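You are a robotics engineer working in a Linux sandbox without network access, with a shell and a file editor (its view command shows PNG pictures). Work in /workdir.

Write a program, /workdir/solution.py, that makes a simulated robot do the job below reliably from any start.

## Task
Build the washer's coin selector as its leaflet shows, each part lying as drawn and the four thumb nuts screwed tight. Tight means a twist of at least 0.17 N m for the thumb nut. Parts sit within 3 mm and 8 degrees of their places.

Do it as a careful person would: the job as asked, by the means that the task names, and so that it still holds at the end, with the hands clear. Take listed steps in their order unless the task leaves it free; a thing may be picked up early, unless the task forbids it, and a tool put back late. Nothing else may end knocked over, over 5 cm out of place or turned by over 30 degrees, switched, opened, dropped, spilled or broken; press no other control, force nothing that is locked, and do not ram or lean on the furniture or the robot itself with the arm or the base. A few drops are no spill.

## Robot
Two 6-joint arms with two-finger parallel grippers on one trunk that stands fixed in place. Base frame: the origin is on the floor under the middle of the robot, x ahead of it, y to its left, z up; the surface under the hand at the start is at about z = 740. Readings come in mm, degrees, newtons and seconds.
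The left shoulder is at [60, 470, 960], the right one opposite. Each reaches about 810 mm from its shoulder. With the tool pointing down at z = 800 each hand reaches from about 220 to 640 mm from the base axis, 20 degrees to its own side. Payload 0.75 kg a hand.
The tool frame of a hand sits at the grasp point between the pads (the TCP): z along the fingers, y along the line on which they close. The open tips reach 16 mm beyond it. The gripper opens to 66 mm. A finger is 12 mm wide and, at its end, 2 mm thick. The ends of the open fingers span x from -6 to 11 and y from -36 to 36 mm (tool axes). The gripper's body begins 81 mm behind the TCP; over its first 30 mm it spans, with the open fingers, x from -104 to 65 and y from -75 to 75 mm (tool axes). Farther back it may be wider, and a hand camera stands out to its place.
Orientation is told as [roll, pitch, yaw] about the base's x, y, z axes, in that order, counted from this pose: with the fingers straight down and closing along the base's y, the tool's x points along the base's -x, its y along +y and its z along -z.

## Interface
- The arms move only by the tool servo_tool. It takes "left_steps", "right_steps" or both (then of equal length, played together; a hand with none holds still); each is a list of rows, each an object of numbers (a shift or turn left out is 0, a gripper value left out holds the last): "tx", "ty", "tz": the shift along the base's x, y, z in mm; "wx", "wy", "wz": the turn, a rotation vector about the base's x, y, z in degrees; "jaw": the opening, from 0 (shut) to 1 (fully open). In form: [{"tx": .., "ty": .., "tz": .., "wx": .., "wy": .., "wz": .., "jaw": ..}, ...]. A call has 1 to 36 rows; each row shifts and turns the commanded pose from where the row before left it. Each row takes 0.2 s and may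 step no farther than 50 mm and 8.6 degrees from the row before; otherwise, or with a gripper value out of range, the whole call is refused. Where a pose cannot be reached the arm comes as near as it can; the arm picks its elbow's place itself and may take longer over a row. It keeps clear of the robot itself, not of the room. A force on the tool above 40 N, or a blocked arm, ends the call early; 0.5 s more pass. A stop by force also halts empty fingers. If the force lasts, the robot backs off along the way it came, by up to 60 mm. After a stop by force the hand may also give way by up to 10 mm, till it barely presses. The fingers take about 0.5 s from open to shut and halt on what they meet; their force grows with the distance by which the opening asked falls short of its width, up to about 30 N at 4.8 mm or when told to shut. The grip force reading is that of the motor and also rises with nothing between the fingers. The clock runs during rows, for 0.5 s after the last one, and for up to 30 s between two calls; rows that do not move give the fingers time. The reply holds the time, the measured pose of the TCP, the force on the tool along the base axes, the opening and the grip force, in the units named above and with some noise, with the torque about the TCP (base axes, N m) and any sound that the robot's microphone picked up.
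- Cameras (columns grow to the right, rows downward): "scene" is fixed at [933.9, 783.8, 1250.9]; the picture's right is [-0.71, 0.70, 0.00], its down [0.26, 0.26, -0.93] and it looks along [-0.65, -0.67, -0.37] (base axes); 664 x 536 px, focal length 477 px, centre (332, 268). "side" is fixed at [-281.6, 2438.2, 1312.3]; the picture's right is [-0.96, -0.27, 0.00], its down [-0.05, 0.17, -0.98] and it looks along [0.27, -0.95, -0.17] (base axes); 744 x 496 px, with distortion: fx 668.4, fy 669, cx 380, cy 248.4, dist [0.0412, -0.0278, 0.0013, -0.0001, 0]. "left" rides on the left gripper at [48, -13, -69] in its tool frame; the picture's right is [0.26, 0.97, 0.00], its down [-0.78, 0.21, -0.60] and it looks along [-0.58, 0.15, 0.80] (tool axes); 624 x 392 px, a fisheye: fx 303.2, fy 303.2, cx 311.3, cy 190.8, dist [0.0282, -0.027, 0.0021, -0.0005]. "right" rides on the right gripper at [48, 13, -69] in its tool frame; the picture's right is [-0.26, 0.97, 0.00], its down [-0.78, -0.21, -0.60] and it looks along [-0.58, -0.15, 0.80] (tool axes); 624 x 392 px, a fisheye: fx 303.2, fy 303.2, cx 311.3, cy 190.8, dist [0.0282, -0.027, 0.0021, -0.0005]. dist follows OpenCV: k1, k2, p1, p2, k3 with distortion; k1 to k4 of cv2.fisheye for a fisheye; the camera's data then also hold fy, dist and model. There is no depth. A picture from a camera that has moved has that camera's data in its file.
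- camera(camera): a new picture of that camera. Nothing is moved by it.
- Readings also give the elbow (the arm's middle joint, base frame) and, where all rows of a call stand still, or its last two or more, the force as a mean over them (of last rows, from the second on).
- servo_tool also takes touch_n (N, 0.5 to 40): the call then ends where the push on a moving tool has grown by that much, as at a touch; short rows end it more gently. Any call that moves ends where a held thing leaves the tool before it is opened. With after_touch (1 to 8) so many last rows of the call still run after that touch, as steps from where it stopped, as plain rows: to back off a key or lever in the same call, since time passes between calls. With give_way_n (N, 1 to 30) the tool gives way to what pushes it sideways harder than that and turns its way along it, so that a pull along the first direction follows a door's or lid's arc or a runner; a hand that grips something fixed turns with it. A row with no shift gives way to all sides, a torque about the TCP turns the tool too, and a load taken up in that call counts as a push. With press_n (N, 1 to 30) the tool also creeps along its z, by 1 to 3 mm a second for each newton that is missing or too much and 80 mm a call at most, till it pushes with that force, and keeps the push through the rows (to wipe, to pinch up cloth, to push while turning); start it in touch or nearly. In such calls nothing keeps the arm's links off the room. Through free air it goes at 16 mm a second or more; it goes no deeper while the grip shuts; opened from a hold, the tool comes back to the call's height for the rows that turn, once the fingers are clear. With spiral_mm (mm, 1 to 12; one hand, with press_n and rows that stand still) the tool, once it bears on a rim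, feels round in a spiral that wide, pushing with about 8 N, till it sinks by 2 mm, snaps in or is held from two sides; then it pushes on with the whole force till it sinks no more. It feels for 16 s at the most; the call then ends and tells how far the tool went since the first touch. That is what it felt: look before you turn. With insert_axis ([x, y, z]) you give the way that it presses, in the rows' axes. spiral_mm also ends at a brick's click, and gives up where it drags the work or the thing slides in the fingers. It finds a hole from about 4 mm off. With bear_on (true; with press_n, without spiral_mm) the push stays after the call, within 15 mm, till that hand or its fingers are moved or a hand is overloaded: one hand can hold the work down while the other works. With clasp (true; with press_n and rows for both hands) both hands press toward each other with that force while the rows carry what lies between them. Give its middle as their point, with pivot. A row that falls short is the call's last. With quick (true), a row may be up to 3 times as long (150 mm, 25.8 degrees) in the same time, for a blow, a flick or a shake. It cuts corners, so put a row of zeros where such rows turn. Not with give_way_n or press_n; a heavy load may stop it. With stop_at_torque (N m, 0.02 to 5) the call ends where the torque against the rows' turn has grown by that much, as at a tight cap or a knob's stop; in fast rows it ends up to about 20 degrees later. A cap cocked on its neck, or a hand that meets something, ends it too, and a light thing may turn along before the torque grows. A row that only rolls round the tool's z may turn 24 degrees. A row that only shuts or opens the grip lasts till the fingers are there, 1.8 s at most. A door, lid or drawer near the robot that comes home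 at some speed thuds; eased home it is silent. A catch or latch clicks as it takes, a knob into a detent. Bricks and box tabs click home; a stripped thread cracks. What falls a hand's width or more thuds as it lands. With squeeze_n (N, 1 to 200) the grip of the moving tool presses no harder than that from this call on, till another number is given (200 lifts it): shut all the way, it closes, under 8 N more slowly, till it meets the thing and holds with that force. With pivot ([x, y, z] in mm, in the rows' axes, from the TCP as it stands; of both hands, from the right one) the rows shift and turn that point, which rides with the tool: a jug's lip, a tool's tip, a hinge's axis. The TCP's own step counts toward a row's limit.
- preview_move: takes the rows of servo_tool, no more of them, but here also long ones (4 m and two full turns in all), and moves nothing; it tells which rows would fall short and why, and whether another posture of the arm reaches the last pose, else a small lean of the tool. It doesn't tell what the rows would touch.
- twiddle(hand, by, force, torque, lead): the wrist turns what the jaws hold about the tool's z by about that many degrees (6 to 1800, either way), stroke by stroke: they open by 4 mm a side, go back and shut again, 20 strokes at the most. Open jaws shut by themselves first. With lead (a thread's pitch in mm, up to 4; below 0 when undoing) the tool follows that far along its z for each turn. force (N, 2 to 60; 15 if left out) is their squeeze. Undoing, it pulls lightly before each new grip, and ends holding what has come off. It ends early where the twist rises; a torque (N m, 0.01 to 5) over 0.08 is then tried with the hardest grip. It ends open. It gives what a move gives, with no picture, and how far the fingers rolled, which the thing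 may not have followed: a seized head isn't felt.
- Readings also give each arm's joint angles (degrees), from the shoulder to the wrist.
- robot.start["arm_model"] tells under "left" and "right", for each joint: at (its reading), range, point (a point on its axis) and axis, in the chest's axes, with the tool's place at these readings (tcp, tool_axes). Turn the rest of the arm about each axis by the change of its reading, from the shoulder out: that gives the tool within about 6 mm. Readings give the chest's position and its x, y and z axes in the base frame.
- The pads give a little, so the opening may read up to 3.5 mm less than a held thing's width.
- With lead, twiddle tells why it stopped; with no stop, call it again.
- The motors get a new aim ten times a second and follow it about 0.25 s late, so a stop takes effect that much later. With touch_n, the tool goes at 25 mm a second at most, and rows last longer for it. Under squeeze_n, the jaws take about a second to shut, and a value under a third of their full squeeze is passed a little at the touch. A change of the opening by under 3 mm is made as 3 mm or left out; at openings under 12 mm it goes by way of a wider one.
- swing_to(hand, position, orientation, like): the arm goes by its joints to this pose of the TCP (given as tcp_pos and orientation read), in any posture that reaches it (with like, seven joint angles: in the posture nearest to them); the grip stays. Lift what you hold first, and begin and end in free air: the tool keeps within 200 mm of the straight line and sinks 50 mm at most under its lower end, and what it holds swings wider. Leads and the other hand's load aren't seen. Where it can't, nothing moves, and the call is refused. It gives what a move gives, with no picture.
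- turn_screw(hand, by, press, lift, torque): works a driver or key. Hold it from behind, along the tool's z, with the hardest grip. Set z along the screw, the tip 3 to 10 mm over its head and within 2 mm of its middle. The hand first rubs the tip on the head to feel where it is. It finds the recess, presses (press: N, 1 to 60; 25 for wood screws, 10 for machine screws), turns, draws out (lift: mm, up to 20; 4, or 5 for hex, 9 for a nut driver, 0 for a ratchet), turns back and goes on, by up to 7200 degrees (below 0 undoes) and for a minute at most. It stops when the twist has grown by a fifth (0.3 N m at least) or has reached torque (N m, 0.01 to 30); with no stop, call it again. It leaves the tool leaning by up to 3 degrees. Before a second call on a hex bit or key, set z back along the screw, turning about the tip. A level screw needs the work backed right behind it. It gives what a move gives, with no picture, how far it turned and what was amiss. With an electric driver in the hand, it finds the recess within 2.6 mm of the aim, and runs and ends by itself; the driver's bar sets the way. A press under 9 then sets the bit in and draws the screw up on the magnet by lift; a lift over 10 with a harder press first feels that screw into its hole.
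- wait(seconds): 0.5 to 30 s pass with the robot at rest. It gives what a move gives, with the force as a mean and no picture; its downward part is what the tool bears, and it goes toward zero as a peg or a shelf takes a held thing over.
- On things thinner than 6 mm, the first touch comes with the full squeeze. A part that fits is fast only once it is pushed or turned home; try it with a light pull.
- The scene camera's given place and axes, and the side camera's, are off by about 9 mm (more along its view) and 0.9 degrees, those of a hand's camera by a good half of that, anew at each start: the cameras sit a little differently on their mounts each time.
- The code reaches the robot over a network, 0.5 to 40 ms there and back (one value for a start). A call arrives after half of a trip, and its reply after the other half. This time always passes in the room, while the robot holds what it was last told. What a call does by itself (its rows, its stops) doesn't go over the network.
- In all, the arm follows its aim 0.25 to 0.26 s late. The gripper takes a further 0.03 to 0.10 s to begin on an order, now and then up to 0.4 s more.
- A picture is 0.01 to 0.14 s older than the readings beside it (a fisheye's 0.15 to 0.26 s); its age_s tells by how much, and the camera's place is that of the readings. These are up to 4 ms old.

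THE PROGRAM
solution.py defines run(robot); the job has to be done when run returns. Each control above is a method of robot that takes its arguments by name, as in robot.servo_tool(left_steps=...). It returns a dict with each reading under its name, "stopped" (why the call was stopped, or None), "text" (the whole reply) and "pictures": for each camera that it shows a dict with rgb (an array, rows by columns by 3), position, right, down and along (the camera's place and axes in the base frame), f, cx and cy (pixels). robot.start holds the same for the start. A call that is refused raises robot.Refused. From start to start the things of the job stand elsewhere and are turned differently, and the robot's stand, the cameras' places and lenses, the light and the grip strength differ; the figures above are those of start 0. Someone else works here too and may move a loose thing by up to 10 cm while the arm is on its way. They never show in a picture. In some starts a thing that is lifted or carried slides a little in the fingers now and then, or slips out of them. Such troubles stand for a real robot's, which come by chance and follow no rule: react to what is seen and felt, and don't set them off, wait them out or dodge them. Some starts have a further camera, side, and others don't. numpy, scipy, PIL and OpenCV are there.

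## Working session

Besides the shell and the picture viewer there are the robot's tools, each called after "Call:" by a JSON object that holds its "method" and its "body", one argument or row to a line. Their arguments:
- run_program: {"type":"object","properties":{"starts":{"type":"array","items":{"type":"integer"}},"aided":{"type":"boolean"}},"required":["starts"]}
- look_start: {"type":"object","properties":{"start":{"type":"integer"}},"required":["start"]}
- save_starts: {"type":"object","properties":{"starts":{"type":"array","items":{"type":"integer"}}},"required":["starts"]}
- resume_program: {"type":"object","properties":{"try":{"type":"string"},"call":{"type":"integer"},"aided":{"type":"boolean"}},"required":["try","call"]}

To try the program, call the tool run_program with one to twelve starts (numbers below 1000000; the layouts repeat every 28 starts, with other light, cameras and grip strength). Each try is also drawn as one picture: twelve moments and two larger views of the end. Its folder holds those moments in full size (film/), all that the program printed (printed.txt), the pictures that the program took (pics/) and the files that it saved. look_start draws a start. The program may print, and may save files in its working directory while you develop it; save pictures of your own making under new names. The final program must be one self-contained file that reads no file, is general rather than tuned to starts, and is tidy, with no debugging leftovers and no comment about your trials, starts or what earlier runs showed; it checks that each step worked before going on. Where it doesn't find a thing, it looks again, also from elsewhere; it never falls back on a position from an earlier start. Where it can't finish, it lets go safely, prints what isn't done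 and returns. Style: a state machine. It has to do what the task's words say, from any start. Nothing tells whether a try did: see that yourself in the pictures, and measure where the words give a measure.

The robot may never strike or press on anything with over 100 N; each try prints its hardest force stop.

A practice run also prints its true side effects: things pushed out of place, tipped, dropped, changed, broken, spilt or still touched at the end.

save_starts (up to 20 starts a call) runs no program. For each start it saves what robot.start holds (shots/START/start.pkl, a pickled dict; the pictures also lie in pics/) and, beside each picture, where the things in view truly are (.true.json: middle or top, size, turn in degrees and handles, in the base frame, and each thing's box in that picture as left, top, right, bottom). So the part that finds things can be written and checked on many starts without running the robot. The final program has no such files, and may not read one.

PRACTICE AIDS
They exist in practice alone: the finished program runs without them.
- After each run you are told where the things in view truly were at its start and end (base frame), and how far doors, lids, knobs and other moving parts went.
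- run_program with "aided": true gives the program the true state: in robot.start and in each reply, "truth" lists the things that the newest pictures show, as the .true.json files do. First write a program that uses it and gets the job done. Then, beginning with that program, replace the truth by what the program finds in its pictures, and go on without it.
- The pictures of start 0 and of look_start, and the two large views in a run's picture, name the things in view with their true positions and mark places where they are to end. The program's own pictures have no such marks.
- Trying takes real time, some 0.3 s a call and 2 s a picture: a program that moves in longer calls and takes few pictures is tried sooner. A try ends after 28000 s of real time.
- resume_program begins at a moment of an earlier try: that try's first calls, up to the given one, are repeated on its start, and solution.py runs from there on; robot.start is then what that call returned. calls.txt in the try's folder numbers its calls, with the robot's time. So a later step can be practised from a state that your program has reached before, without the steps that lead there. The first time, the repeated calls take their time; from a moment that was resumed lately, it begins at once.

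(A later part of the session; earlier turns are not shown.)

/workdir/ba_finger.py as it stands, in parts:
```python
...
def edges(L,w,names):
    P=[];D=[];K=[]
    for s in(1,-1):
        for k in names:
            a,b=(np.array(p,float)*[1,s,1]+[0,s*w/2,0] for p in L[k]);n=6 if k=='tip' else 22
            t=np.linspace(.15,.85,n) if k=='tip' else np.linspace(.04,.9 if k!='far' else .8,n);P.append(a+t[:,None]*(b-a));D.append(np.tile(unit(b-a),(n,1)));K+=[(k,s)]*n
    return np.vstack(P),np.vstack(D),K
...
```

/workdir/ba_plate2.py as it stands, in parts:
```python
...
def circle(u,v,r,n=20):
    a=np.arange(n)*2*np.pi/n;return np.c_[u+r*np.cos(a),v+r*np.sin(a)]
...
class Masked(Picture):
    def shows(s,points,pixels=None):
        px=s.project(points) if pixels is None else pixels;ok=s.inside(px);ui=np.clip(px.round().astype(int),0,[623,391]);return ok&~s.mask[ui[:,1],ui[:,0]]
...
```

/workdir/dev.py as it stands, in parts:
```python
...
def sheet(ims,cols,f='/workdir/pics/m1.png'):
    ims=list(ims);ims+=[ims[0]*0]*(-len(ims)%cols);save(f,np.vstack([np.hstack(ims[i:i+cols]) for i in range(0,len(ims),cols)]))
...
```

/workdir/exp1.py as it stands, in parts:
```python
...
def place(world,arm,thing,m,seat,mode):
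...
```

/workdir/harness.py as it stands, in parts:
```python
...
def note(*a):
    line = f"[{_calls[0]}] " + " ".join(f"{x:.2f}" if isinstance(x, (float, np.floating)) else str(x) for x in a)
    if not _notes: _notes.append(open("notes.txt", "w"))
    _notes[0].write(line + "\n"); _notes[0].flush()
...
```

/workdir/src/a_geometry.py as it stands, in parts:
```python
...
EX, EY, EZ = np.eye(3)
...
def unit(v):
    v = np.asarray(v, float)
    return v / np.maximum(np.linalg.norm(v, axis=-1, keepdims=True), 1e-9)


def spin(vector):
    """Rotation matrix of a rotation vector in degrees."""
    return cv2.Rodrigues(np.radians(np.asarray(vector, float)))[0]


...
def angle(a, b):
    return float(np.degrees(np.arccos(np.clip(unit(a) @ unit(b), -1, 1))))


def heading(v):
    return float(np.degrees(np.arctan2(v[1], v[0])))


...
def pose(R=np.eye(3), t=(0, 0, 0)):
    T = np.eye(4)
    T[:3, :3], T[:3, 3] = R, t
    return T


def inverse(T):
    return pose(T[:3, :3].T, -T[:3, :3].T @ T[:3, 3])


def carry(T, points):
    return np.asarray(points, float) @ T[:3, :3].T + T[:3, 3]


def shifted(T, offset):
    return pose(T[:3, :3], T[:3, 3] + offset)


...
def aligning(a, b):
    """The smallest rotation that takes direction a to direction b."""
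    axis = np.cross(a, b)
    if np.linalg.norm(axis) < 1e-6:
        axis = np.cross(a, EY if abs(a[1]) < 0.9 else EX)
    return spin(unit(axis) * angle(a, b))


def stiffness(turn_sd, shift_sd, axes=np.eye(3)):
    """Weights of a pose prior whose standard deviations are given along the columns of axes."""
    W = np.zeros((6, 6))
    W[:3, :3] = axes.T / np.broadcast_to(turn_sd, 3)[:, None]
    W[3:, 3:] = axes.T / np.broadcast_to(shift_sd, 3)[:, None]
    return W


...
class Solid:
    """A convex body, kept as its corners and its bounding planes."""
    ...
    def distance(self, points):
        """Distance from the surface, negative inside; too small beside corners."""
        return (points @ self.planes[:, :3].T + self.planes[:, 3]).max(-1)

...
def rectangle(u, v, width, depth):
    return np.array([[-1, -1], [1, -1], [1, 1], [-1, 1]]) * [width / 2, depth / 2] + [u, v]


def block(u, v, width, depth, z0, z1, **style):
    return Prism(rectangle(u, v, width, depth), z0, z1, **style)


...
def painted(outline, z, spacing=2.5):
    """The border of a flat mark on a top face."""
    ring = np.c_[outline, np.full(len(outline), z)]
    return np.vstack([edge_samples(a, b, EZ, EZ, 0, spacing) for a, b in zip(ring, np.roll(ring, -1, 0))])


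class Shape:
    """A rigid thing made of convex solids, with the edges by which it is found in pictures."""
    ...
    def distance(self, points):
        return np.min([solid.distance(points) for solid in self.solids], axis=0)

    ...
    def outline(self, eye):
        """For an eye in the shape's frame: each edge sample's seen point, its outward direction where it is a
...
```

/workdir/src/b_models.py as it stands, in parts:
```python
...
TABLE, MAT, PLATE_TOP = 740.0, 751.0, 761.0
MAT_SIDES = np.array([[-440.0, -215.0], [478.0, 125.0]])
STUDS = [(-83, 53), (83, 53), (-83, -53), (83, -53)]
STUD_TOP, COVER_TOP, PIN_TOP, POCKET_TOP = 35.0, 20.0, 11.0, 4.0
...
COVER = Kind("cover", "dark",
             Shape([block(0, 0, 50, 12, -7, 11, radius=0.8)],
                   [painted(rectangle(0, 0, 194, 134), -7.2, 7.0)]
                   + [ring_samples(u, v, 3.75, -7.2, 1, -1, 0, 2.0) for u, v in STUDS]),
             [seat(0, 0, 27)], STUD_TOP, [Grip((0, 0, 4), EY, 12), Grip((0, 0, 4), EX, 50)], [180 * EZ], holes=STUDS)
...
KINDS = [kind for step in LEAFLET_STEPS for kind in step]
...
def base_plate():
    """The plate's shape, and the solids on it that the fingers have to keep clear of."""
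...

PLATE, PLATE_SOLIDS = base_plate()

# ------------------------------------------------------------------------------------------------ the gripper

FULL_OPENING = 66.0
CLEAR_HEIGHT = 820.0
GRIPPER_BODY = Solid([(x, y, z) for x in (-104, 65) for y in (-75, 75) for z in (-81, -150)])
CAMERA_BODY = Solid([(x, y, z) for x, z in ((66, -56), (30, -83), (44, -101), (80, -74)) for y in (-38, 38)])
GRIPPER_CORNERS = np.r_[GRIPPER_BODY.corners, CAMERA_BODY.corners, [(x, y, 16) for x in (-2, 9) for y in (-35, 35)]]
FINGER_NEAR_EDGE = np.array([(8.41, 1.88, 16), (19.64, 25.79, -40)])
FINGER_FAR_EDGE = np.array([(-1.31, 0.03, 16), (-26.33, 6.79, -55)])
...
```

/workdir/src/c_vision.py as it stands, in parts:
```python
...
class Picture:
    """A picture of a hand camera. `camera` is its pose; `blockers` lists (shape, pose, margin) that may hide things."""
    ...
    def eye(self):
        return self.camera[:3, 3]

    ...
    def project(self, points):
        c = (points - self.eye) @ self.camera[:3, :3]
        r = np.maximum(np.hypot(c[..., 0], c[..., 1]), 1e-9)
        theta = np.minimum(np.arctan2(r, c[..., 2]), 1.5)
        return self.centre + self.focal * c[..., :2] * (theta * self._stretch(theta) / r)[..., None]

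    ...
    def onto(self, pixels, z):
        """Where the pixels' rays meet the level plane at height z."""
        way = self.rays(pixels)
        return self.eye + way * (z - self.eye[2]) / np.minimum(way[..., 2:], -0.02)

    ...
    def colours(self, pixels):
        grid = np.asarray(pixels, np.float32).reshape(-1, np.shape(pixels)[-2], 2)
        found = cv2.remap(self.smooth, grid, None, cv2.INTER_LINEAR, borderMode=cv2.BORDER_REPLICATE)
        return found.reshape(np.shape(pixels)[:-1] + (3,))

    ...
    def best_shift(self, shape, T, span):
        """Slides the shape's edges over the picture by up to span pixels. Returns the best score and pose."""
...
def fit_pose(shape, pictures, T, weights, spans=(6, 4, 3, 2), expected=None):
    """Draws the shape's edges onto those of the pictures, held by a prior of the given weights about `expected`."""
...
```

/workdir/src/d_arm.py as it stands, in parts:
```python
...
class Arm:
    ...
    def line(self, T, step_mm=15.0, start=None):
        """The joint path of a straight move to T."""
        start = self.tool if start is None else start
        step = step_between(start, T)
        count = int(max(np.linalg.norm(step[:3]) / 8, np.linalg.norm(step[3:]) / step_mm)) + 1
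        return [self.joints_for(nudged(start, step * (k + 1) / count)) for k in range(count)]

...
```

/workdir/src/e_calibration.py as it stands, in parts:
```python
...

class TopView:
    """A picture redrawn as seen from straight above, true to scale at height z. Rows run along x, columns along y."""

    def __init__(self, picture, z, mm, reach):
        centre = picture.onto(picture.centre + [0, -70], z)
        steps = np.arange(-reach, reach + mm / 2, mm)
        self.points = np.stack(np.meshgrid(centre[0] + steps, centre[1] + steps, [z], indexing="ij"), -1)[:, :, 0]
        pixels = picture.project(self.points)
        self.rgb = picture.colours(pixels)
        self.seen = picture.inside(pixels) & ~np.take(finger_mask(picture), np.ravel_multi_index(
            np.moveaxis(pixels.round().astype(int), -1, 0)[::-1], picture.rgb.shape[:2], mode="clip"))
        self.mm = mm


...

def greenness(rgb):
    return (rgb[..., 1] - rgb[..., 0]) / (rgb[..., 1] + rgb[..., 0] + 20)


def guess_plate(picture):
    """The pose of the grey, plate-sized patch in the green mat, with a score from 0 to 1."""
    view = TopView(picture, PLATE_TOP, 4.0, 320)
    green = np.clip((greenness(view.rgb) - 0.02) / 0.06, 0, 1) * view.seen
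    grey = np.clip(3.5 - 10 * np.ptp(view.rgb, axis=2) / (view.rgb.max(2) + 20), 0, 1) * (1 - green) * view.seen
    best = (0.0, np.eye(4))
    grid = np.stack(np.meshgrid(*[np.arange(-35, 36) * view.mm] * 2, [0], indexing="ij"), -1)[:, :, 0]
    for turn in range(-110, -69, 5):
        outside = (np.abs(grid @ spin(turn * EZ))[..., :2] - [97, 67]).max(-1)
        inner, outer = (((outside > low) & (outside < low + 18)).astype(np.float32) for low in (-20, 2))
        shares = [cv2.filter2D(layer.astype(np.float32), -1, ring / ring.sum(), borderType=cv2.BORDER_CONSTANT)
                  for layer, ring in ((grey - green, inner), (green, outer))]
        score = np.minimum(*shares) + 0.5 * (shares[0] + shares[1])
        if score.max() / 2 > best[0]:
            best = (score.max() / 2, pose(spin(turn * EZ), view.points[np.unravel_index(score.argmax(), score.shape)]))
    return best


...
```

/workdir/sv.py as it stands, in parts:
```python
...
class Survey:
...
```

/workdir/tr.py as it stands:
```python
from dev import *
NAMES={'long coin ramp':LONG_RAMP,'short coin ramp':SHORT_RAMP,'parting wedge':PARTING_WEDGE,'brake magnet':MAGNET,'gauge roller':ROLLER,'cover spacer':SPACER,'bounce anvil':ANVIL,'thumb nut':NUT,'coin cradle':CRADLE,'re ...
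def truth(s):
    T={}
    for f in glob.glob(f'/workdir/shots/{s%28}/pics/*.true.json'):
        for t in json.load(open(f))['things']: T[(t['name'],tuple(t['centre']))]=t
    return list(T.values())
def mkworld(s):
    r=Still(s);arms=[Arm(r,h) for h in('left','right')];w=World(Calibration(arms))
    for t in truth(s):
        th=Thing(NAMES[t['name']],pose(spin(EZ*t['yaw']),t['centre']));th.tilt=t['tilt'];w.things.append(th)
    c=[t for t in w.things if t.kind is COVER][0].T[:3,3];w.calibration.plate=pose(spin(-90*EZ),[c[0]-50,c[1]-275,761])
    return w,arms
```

```bash
cd /workdir
python3 - <<'EOF'
import re
p='/workdir/src/b_models.py';s=open(p).read()
s=s.replace("MAT_SIDES = np.array([[-440.0, -215.0], [478.0, 125.0]])\n","")
s=s.replace('''PLATE, PLATE_SOLIDS = base_plate()
''','''PLATE, PLATE_SOLIDS = base_plate()

# The bench is told in the frame of the mat's top face, with u to the right and v away from the robot.
MAT_HALF = np.array([450.0, 170.0])
MAT_GREEN = Shape([], [painted(rectangle(0, 0, 890, 330), 0, 6.0)])
BATTENS = Shape([block(-275, 90 + side * 35, 150, 10, 0, 14) for side in (1, -1)])
BASKET = Shape([block(428, 295, 304, 200, -11, 80, spacing=6.0)], plain=[block(428, 320, 304, 150, -11, 130)])
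LEAFLET = Shape([], [painted(rectangle(0, 160, 420, 320), 0, 8.0)], plain=[block(0, 160, 420, 330, -20, -0.5)])
LEAFLET_SLOPE = 60.0
''')
open(p,'w').write(s)
p='/workdir/src/e_calibration.py';s=open(p).read()
a=s.index('class TopView:');b=s.index('def greenness')
s=s[:a]+'''def level_grid(frame, us, vs):
    """Points of a frame's level plane, with rows along its first axis and columns along its second."""
    return carry(frame, np.stack(np.meshgrid(us, vs, [0], indexing="ij"), -1)[:, :, 0])


def top_view(picture, points):
    """The colours at a grid of points, and where the picture shows them."""
    pixels = picture.project(points)
    seen = picture.shows(points.reshape(-1, 3), pixels.reshape(-1, 2))
    return picture.colours(pixels), seen.reshape(points.shape[:2])


'''+s[b:]
s=s.replace('''    view = TopView(picture, PLATE_TOP, 4.0, 320)
    green = np.clip((greenness(view.rgb) - 0.02) / 0.06, 0, 1) * view.seen
    grey = np.clip(3.5 - 10 * np.ptp(view.rgb, axis=2) / (view.rgb.max(2) + 20), 0, 1) * (1 - green) * view.seen
    best = (0.0, np.eye(4))
    grid = np.stack(np.meshgrid(*[np.arange(-35, 36) * view.mm] * 2, [0], indexing="ij"), -1)[:, :, 0]
''','''    steps = np.arange(-80, 81) * 4.0
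    points = level_grid(pose(t=picture.onto(picture.centre + [0, -70], PLATE_TOP)), steps, steps)
    rgb, seen = top_view(picture, points)
    green = np.clip((greenness(rgb) - 0.02) / 0.06, 0, 1) * seen
    grey = np.clip(3.5 - 10 * np.ptp(rgb, axis=2) / (rgb.max(2) + 20), 0, 1) * (1 - green) * seen
    best = (0.0, np.eye(4))
    grid = level_grid(np.eye(4), steps[45:-45], steps[45:-45])
''').replace("view.points[np.unravel_index","points[np.unravel_index")
open(p,'w').write(s)
EOF
cat > src/f_world.py <<'EOF'


# ------------------------------------------------------------------------------------------------ what is where

class Thing:
    """A part at the pose T. `seat` is its pose on the plate once it has been fitted there."""

    def __init__(self, kind, T, score=0.0):
        self.kind, self.T, self.score, self.seat = kind, T, score, None


@lru_cache(maxsize=None)
def cloud_of(shape_or_solid):
    """Points all over a shape, for finding how near the gripper comes to it."""
    solids = getattr(shape_or_solid, "solids", [shape_or_solid])
    rims = [solid.edges[:, :3] for solid in solids]
    return np.vstack(rims + [(rim[::2] + solid.middle) / 2 + (rim[::2] - solid.middle) * EZ / 2 for rim, solid in zip(rims, solids)])


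def sheet_cloud(width, depth, z):
    return np.stack(np.meshgrid(np.linspace(-width / 2, width / 2, 25), np.linspace(-depth / 2, depth / 2, 18), [z]), -1).reshape(-1, 3)


PLATE_CLOUD = np.vstack([cloud_of(solid) for solid in PLATE_SOLIDS])
COVER_SHEET = sheet_cloud(194, 134, -7.0)


def body_cloud(kind):
    return np.r_[cloud_of(kind.shape), COVER_SHEET] if kind is COVER else cloud_of(kind.shape)


class World:
    def __init__(self, calibration):
        self.calibration, self.things = calibration, []
        self.mat, self.leaflet = None, None

    @property
    def plate(self):
        return self.calibration.plate

    def pose_of(self, thing):
        return thing.T if thing.seat is None else self.plate @ thing.seat

    def mat_depth(self, points):
        """How far inside the mat's border the points lie."""
        return (MAT_HALF - np.abs(carry(inverse(self.mat), points)[..., :2])).min(-1)

    def plate_depth(self, points):
        return (np.array([97, 67]) - np.abs(carry(inverse(self.plate), points)[..., :2])).min(-1)

    def outward(self, point):
        """The level direction in which the mat's nearest border is crossed."""
        uv = carry(inverse(self.mat), point)[:2]
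        axis = np.argmin(MAT_HALF - np.abs(uv))
        return self.mat[:3, axis] * np.sign(uv[axis])

    def floor(self, points, margin=0.0):
        return np.where(self.plate_depth(points) > -margin, PLATE_TOP, np.where(self.mat_depth(points) > -margin, MAT, TABLE))

    def walls(self):
        """The tall things behind the mat, as (shape, pose)."""
        return [(BASKET, self.mat)] + ([] if self.leaflet is None else [(LEAFLET, self.leaflet)])

    def wall_gap(self, points):
        return min(shape.distance(carry(inverse(T), points)).min() for shape, T in self.walls())

    def cloud(self, near, reach, without=None):
        """Points on everything low that stands within reach of a place."""
        parts = [carry(self.plate, PLATE_CLOUD), carry(self.mat, cloud_of(BATTENS))]
        parts += [carry(self.pose_of(thing), body_cloud(thing.kind)) for thing in self.things if thing is not without]
        points = np.vstack(parts)
        return points[np.linalg.norm(points[:, :2] - near[:2], axis=1) < reach]

    def blockers(self, plate=None, without=None):
        """The parts that may hide the plate, as Picture takes them."""
        plate = self.plate if plate is None else plate
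        return [(thing.kind.shape, plate @ thing.seat, 0.6) for thing in self.things
                if thing.seat is not None and thing is not without]
EOF
cat > src/h_finding.py <<'EOF'


# ------------------------------------------------------------------------------------------------ finding things

def green_picture(picture):
    """The picture with nothing in it but the borders of green areas."""
    green = np.clip(greenness(picture.smooth) / 0.08, -1, 1)[..., None] * np.full(3, 60.0) + 128
    return Picture({**picture.data, "rgb": green}, picture.camera, picture.blockers)


def find_mat(pictures):
    """The mat's pose from pictures that show all of it, or None."""
    points = level_grid(pose(t=(0, 0, MAT)), np.arange(100, 900, 5.0), np.arange(-850, 850, 5.0))
    votes = np.zeros(points.shape[:2])
    for picture in pictures:
        rgb, seen = top_view(picture, points)
        votes += np.sign(greenness(rgb) - 0.02) * seen / np.linalg.norm(points - picture.eye, axis=2) ** 4
    _, labels, stats, _ = cv2.connectedComponentsWithStats(cv2.morphologyEx(np.uint8(votes > 0), cv2.MORPH_OPEN, np.ones((5, 5))))
    if len(stats) < 2:
        return None
    patch = points[labels == 1 + stats[1:, cv2.CC_STAT_AREA].argmax()]
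    centre, sides, turn = cv2.minAreaRect(patch[:, :2].astype(np.float32))
    turn = (turn + 90 * (sides[1] > sides[0])) % 180 - 180
    fit = fit_pose(MAT_GREEN, [green_picture(picture) for picture in pictures], pose(spin(turn * EZ), (*centre, MAT)),
                   stiffness([0.02, 0.02, 2], [10, 10, 0.1]), (16, 10, 6, 4))
    note("mat", sides, fit.score, fit.T[:3, 3], heading(fit.T[:, 0]))  #D
    return fit.T if np.abs(np.sort(sides)[::-1] - 2 * MAT_HALF).max() < 60 else None


def find_leaflet(mat, pictures):
    """The pose of the leaflet on its easel behind the mat, or None."""
    guesses = [mat @ pose(spin(turn * EZ) @ spin(LEAFLET_SLOPE * EX), (u, 235, -7))
               for u in range(-200, 201, 40) for turn in (-5, 0, 5)]
    prior = stiffness([0.1, 0.1, 4], [20, 20, 0.5])
    best = max((fit_pose(LEAFLET, pictures, guess, prior, (28, 16, 8, 4, 2)) for guess in guesses), key=lambda fit: fit.score)
    note("leaflet", best.score, (inverse(mat) @ best.T)[:3, 3], heading((inverse(mat) @ best.T)[:, 0]))  #D
    return best.T if best.score > 0.25 else None


CELL = 1.5
BENCH_US, BENCH_VS = np.arange(-560, 560, CELL), np.arange(-203, 275, CELL)


def oddness(rgb):
    """From 0 to 1: how much each colour of a top view differs from its surroundings, unless it runs on in a line."""
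    image = np.uint8(np.clip(rgb, 0, 255))
    grounds = [cv2.medianBlur(image, 35)]
    for axis in (0, 1):
        index = np.clip(np.arange(0, image.shape[axis], 3) + np.arange(-56, 57, 7)[:, None], 0, image.shape[axis] - 1)
        median = np.median(np.take(image, index, axis), axis)
        grounds.append(cv2.resize(median, image.shape[1::-1]))
    odd = np.inf
    for ground in grounds:
        ratio = np.log((rgb + 25) / (ground + 25.0))
        light = ratio.mean(2, keepdims=True)
        odd = np.minimum(odd, np.hypot(np.linalg.norm(ratio - light, axis=2) / 0.12, light[..., 0] / 0.35))
    return odd ** 4 / (1 + odd ** 4)


def odd_map(world, pictures):
    """The bench's grid of points, and how odd they look in the pictures that show them best."""
    points = level_grid(shifted(world.mat, 5 * EZ), BENCH_US, BENCH_VS)
    total, weights = np.zeros(points.shape[:2]), np.full(points.shape[:2], 1e-9)
    fixed = [(shape, T, 3.0) for shape, T in world.walls()] + [(BATTENS, world.mat, 3.0), (PLATE_BLOCK, world.plate, 3.0)]
    for picture in pictures:
        foot = carry(inverse(world.mat), picture.eye)
        window = np.ix_(np.abs(BENCH_US - foot[0]) < 240, np.abs(BENCH_VS - foot[1]) < 280)
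        blockers, picture.blockers = picture.blockers, picture.blockers + fixed
        rgb, seen = top_view(picture, points[window])
        picture.blockers = blockers
        weight = seen * (200 / np.linalg.norm(points[window] - picture.eye, axis=2)) ** 8
        total[window] += oddness(rgb) * weight
        weights[window] += weight
    return points, total / weights * (weights > 0.003)


PLATE_BLOCK = Shape([block(0, 0, 194, 134, -10, 2)] + PLATE_SOLIDS[:4])
EOF
cat > t11.py <<'EOF'
from sv import *
ims=[]
for n in map(int,sys.argv[1:]):
    s=Survey(n);w=s.world;t=time.time();w.mat=find_mat(s.pics);t1=time.time()
    w.leaflet=find_leaflet(w.mat,[s.pics[i] for i in(-8,-7,-4,-3)]);t2=time.time()
    P,m=odd_map(w,s.pics);print(n,t1-t,t2-t1,time.time()-t2)
    im=np.ascontiguousarray(np.repeat(np.uint8(255*m.T[::-1])[...,None],3,2));ims.append(im)
sheet(ims,2)
EOF
python3 t11.py 0 1 2 4 9 14 18 22
```

```text
mat (329.99993896484375, 884.9998779296875) 0.67 [449.34 -48.25 750.97] -90.07
leaflet 0.75 [-137.61  215.08   -6.44] -6.84
0 0.7314877510070801 0.7977995872497559 1.8014836311340332
mat (887.0839233398438, 330.1844177246094) 0.59 [441.61 -51.54 751.03] -90.16
leaflet 0.65 [ 37.65 239.32  -6.4 ] 6.80
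1 0.6739449501037598 0.8017745018005371 1.9856610298156738
mat (890.9554443359375, 332.3333435058594) 0.62 [449.52  47.1  751.06] -90.54
leaflet 0.45 [-25.31 241.8   -5.79] -3.16
2 0.6676692962646484 0.8702564239501953 1.911024808883667
mat (887.0708618164062, 332.4617004394531) 0.53 [447.63  96.99 751.04] -90.26
leaflet 0.70 [ -4.65 247.59  -6.19] -5.98
4 0.6469073295593262 0.8593292236328125 1.8169386386871338
mat (885.0, 330.0) 0.69 [450.89  48.41 751.  ] -90.36
leaflet 0.69 [-48.44 258.37  -6.07] -6.02
9 0.6204791069030762 0.8797934055328369 1.8921990394592285
mat (888.120849609375, 331.49468994140625) 0.62 [446.26 -52.41 751.04] -90.54
leaflet 0.49 [-95.69 220.46  -6.28] -5.21
14 0.6706066131591797 0.8860795497894287 2.076399326324463
mat (329.99993896484375, 884.9998779296875) 0.35 [497.87  52.92 751.  ] -90.02
leaflet 0.56 [ -6.57 237.08  -5.38] -7.15
18 0.6734154224395752 0.9606063365936279 1.7678616046905518
mat (895.0, 330.0) 0.32 [ 441.99 -153.09  751.  ] -89.96
leaflet 0.59 [-46.49 254.73  -6.73] -0.93
22 0.6379239559173584 0.7823619842529297 1.8363173007965088
```

View /workdir/pics/m1.png

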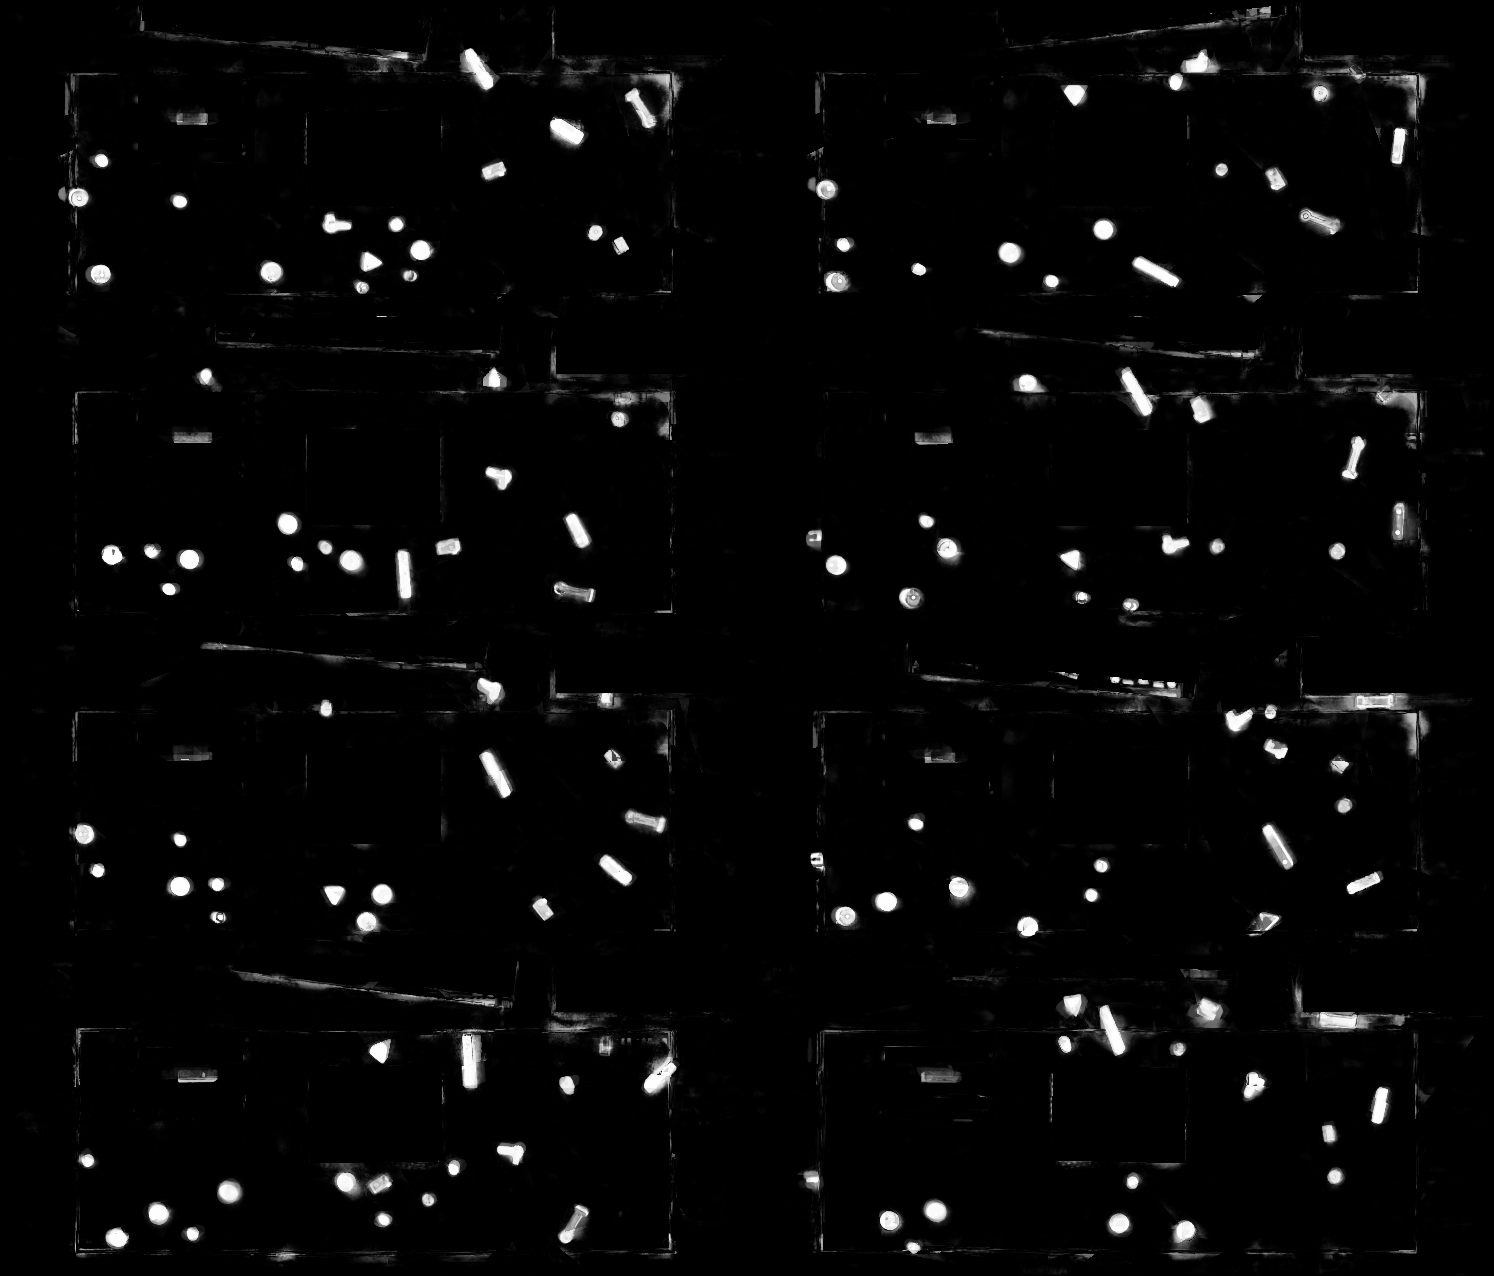

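```bash
cd /workdir && python3 - <<'EOF'
p='/workdir/src/h_finding.py';s=open(p).read()
a=s.index('CELL = 1.5')
s=s[:a]+'''CELL = 1.5
BENCH_US, BENCH_VS = np.arange(-560, 560, CELL), np.arange(-203, 275, CELL)


def colour_gap(rgb, ground):
    """How much colours differ from a ground colour, in hue and in brightness; 1 is a clear difference."""
    ratio = np.log((rgb + 25) / (ground + 25.0))
    light = ratio.mean(-1, keepdims=True)
    return np.linalg.norm(ratio - light, axis=-1) / 0.12, np.abs(light[..., 0]) / 0.35


def oddness(rgb, on_green):
    """From 0 to 1: how much each colour of a top view differs from its surroundings, unless it runs on in a line."""
    image = np.uint8(np.clip(rgb, 0, 255))
    grounds = [cv2.medianBlur(image, 35)]
    for axis in (0, 1):
        index = np.clip(np.arange(0, image.shape[axis], 3) + np.arange(-56, 57, 7)[:, None], 0, image.shape[axis] - 1)
        grounds.append(cv2.resize(np.median(np.take(image, index, axis), axis), image.shape[1::-1]))
    odd = np.min([np.hypot(*colour_gap(rgb, ground)) for ground in grounds], axis=0)
    if on_green.sum() > 2000:
        unlike_mat = 1.3 * colour_gap(rgb, np.median(rgb[on_green], axis=0))[0]
        odd = np.where(on_green, np.maximum(np.minimum(odd, unlike_mat), np.minimum(unlike_mat, 1 - greenness(rgb) / 0.04)), odd)
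    return odd ** 4 / (1 + odd ** 4)


def odd_map(world, pictures):
    """The bench's grid of points, and how odd they look in the pictures that show them best."""
    points = level_grid(shifted(world.mat, 3 * EZ), BENCH_US, BENCH_VS)
    green = world.mat_depth(points) > 10
    total, weights = np.zeros(green.shape), np.full(green.shape, 1e-9)
    fixed = [(shape, T, 3.0) for shape, T in world.walls()] + [(BATTENS, world.mat, 3.0), (PLATE_BLOCK, world.plate, 4.0)]
    for picture in pictures:
        foot = carry(inverse(world.mat), picture.eye)
        window = np.ix_(np.abs(BENCH_US - foot[0]) < 240, np.abs(BENCH_VS - foot[1]) < 280)
        blockers, picture.blockers = picture.blockers, picture.blockers + fixed
        rgb, seen = top_view(picture, points[window])
        picture.blockers = blockers
        weight = seen * (200 / np.linalg.norm(points[window] - picture.eye, axis=2)) ** 8
        total[window] += oddness(rgb, seen & green[window]) * weight
        weights[window] += weight
    return points, total / weights * (weights > 0.003)


PLATE_BLOCK = Shape([block(0, 0, 194, 134, -10, 2)] + PLATE_SOLIDS[:4])


def odd_places(points, odd):
    """The middles of the odd patches, the oddest first."""
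    solid = cv2.morphologyEx(cv2.GaussianBlur(odd, (0, 0), 1.5), cv2.MORPH_OPEN, np.ones((4, 4)))
    places = []
    while solid.max() > 0.22 and len(places) < 60:
        peak = np.unravel_index(solid.argmax(), solid.shape)
        labels = cv2.connectedComponents(np.uint8(solid > 0.5 * solid[peak]))[1]
        patch = (labels == labels[peak]) & (np.linalg.norm(points - points[peak], axis=2) < 70)
        places.append((points[patch].mean(0), float(solid[peak]), patch.sum() * CELL ** 2))
        solid[cv2.dilate(np.uint8(patch), np.ones((7, 7))) > 0] = 0
    return places


@lru_cache(maxsize=None)
def mass_centre(kind):
    volumes = [ConvexHull(solid.corners).volume for solid in kind.shape.solids]
    return np.average([solid.corners.mean(0) for solid in kind.shape.solids], axis=0, weights=volumes)


def mass_height(kind, ups):
    """How high the centre of mass lies over a level floor when these directions of the part point up."""
    return (ups @ (mass_centre(kind) - kind.shape.corners).T).max(-1)


def same_rest(kind, a, b):
    if kind.is_round:
        return any(abs((twin[:3, :3] @ a)[2] - b[2]) < 0.3 for twin in kind.twins)
    return any(angle(twin[:3, :3] @ a, b) < 20 for twin in kind.twins)


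@lru_cache(maxsize=None)
def rests_of(kind):
    """The directions in the part that point up when it rests on a level floor, beginning with upright."""
    rests = [EZ]
    if kind is COVER:
        return rests
    around = np.array([spin(EZ * turn) @ [0.1, 0, 1] for turn in range(0, 360, 30)])
    faces = -Solid(kind.shape.corners).planes[:, :3]
    for up in unit(faces[np.argsort(mass_height(kind, faces))]):
        stable = (mass_height(kind, unit(around @ aligning(EZ, up).T)) > mass_height(kind, up)).all()
        if stable and not any(same_rest(kind, up, rest) for rest in rests):
            rests.append(up)
    return rests


def attitudes(kind, up, step):
    """The different turns, about `step` degrees apart, of a part that rests with this direction up."""
    if kind.is_round and abs(up[2]) > 0.9:
        return [aligning(up, EZ)]
    twofold = any(angle(twin[:3, :3] @ up, up) < 1 or kind.is_round for twin in kind.twins[1:])
    span = 180 if twofold else 360
    return [spin(EZ * turn) @ aligning(up, EZ) for turn in np.linspace(0, span, round(span / step), endpoint=False)]


def resting_height(kind, R, floor):
    return floor + (kind.half_height if kind is COVER else -(kind.shape.corners @ R[2]).min())


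def along_ray(picture, T, z):
    """T, slid along the camera's line of sight to the height z."""
    way = T[:3, 3] - picture.eye
    return pose(T[:3, :3], picture.eye + way * (z - picture.eye[2]) / way[2])


def supports(world, kind, place, upright):
    """The floors that a part at this place may rest on, each with the tilt that the mat's edge may give it."""
    if kind is COVER:
        return [(MAT + 14, np.eye(3))]
    depth, hinge_line = world.mat_depth(place), np.cross(EZ, world.outward(place))
    found = [(MAT, np.eye(3))] * int(depth > -9) + [(TABLE, np.eye(3))] * int(depth < 3)
    if upright and -kind.shape.reach - 3 < depth < 8:
        found += [(TABLE, spin(hinge_line * tilt)) for tilt in (16, 30)]
    return found


def candidates(world, kind, picture, place, span_mm, rests):
    """Poses of a part of this kind near the place that match the picture, the best first, as (score, pose)."""
    span = int(span_mm * picture.focal[0] / np.linalg.norm(place - picture.eye))
    found = []
    for up in rests:
        for floor, tilt in supports(world, kind, place, up[2] > 0.99):
            for R in attitudes(kind, up, min(15, 190 / kind.shape.reach)):
                z = resting_height(kind, tilt @ R, floor)
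                score, T = picture.best_shift(kind.shape, along_ray(picture, pose(tilt @ R, place), z), span)
                found.append((score, along_ray(picture, T, z)))
    return sorted(found, key=lambda entry: -entry[0])


def lying_prior(world, kind, T):
    """How far a part's pose may be from one that is guessed from its support."""
    if abs(world.mat_depth(T[:3, 3]) + kind.shape.reach / 2) < kind.shape.reach / 2 + 8:
        return stiffness([5, 5, 8], [10, 10, 2])
    return stiffness([0.6, 0.6, 8], [10, 10, 1.2])


def refit(world, kind, picture, T, span_mm):
    """Fits the part to a picture, from a pose that may be off sideways by span_mm."""
    span = int(span_mm * picture.focal[0] / np.linalg.norm(T[:3, 3] - picture.eye))
    T = along_ray(picture, picture.best_shift(kind.shape, T, span)[1], T[2, 3])
    return fit_pose(kind.shape, [picture], T, lying_prior(world, kind, T), (4, 3, 2))


def best_views(pictures, place, count):
    """The pictures that show the place and its surroundings from nearest."""
    around = place + np.array([[0, 0, 0], [14, 0, 0], [-14, 0, 0], [0, 14, 0], [0, -14, 0]])
    clear = [picture for picture in pictures if picture.shows(around).all()]
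    return sorted(clear, key=lambda picture: np.linalg.norm(picture.eye - place))[:count]


def interior(kind, picture, T):
    """The colours within the part's outline."""
    mask = np.zeros(picture.rgb.shape[:2], np.uint8)
    for solid in kind.shape.solids:
        cv2.fillConvexPoly(mask, cv2.convexHull(picture.project(carry(T, solid.corners)).round().astype(np.int32)), 1)
    return picture.smooth[cv2.erode(mask, np.ones((3, 3))) > 0]
'''
open(p,'w').write(s)
EOF
cat > t11.py <<'EOF'
from sv import *
for k in KINDS: print(k.name,[r.round(2).tolist() for r in rests_of(k)],[len(attitudes(k,r,min(15,190/k.shape.reach))) for r in rests_of(k)])
ims=[];out={}
for n in map(int,sys.argv[1:]):
    s=Survey(n);w=s.world;w.mat=find_mat(s.pics)
    w.leaflet=find_leaflet(w.mat,[s.pics[i] for i in(-8,-7,-4,-3)])
    P,m=odd_map(w,s.pics);pl=odd_places(P,m);out[n]=(w.mat,w.leaflet,pl)
    im=np.ascontiguousarray(np.repeat(np.uint8(255*m.T[::-1])[...,None],3,2));ims.append(im)
    for p,a,b in pl:
        q=carry(inverse(w.mat),p);cv2.circle(im,(int((q[0]+560)/1.5),int(im.shape[0]-(q[1]+203)/1.5)),3,(255,0,0),-1)
    d=[(min(np.linalg.norm(p[0][:2]-t['centre'][:2]) for p in pl),t['name']) for t in s.truth]
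    print(n,len(pl),[(round(a),b) for a,b in sorted(d)[-4:]])
sheet(ims,2);pickle.dump(out,open('places.pkl','wb'))
EOF
python3 t11.py 0 1 2 4 9 14 18 22 | grep -v '^mat\|^leaflet'
```

```text
roller [[0.0, 0.0, 1.0], [0.98, -0.2, -0.0]] [1, 12]
short ramp [[0.0, 0.0, 1.0], [-0.0, 1.0, -0.0], [1.0, -0.0, -0.0]] [24, 24, 24]
long ramp [[0.0, 0.0, 1.0], [-0.0, 1.0, -0.0], [1.0, -0.0, -0.0]] [33, 33, 33]
anvil [[0.0, 0.0, 1.0], [1.0, -0.0, -0.0], [-0.0, 1.0, -0.0]] [14, 14, 14]
magnet [[0.0, 0.0, 1.0], [0.2, 0.98, 0.0]] [1, 12]
wedge [[0.0, 0.0, 1.0], [0.88, -0.48, 0.0], [-0.0, 1.0, -0.0]] [36, 36, 18]
switch [[0.0, 0.0, 1.0], [0.0, -0.0, -1.0], [-0.0, 1.0, -0.0], [-0.15, -0.99, 0.0], [0.0, -0.8, -0.6], [-0.0, -0.8, 0.6], [1.0, 0.0, -0.0], [-1.0, 0.0, 0.0]] [36, 36, 36, 36, 36, 36, 36, 36]
lever [[0.0, 0.0, 1.0], [-0.05, -1.0, -0.0], [1.0, -0.0, -0.0]] [60, 60, 30]
cradle [[0.0, 0.0, 1.0], [-0.0, 0.0, -1.0], [-0.14, 0.99, -0.0], [-0.48, -0.88, 0.0], [0.97, -0.24, -0.0], [0.98, 0.2, 0.0], [-1.0, 0.0, -0.0]] [40, 40, 40, 40, 40, 40, 40]
spacer [[0.0, 0.0, 1.0], [0.98, -0.2, -0.0]] [1, 12]
cover [[0.0, 0.0, 1.0]] [26]
nut [[0.0, 0.0, 1.0], [0.0, -0.0, -1.0], [-0.2, 0.98, 0.0]] [1, 1, 27]
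0 26 [(4, 'cover spacer'), (5, 'cover spacer'), (6, 'bounce anvil'), (10, 'selector cover')]
1 29 [(8, 'return lever'), (8, 'selector cover'), (11, 'parting wedge'), (14, 'coin cradle')]
2 25 [(7, 'cover spacer'), (9, 'coin cradle'), (10, 'parting wedge'), (15, 'selector cover')]
4 30 [(7, 'thumb nut'), (8, 'selector cover'), (9, 'cover spacer'), (17, 'bounce anvil')]
9 27 [(7, 'thumb nut'), (8, 'cover spacer'), (8, 'parting wedge'), (15, 'selector cover')]
14 32 [(7, 'coin cradle'), (7, 'bounce anvil'), (10, 'return lever'), (12, 'selector cover')]
18 35 [(4, 'long coin ramp'), (4, 'coin cradle'), (5, 'gauge roller'), (8, 'selector cover')]
22 32 [(9, 'selector cover'), (13, 'return lever'), (13, 'parting wedge'), (13, 'counting switch')]
```

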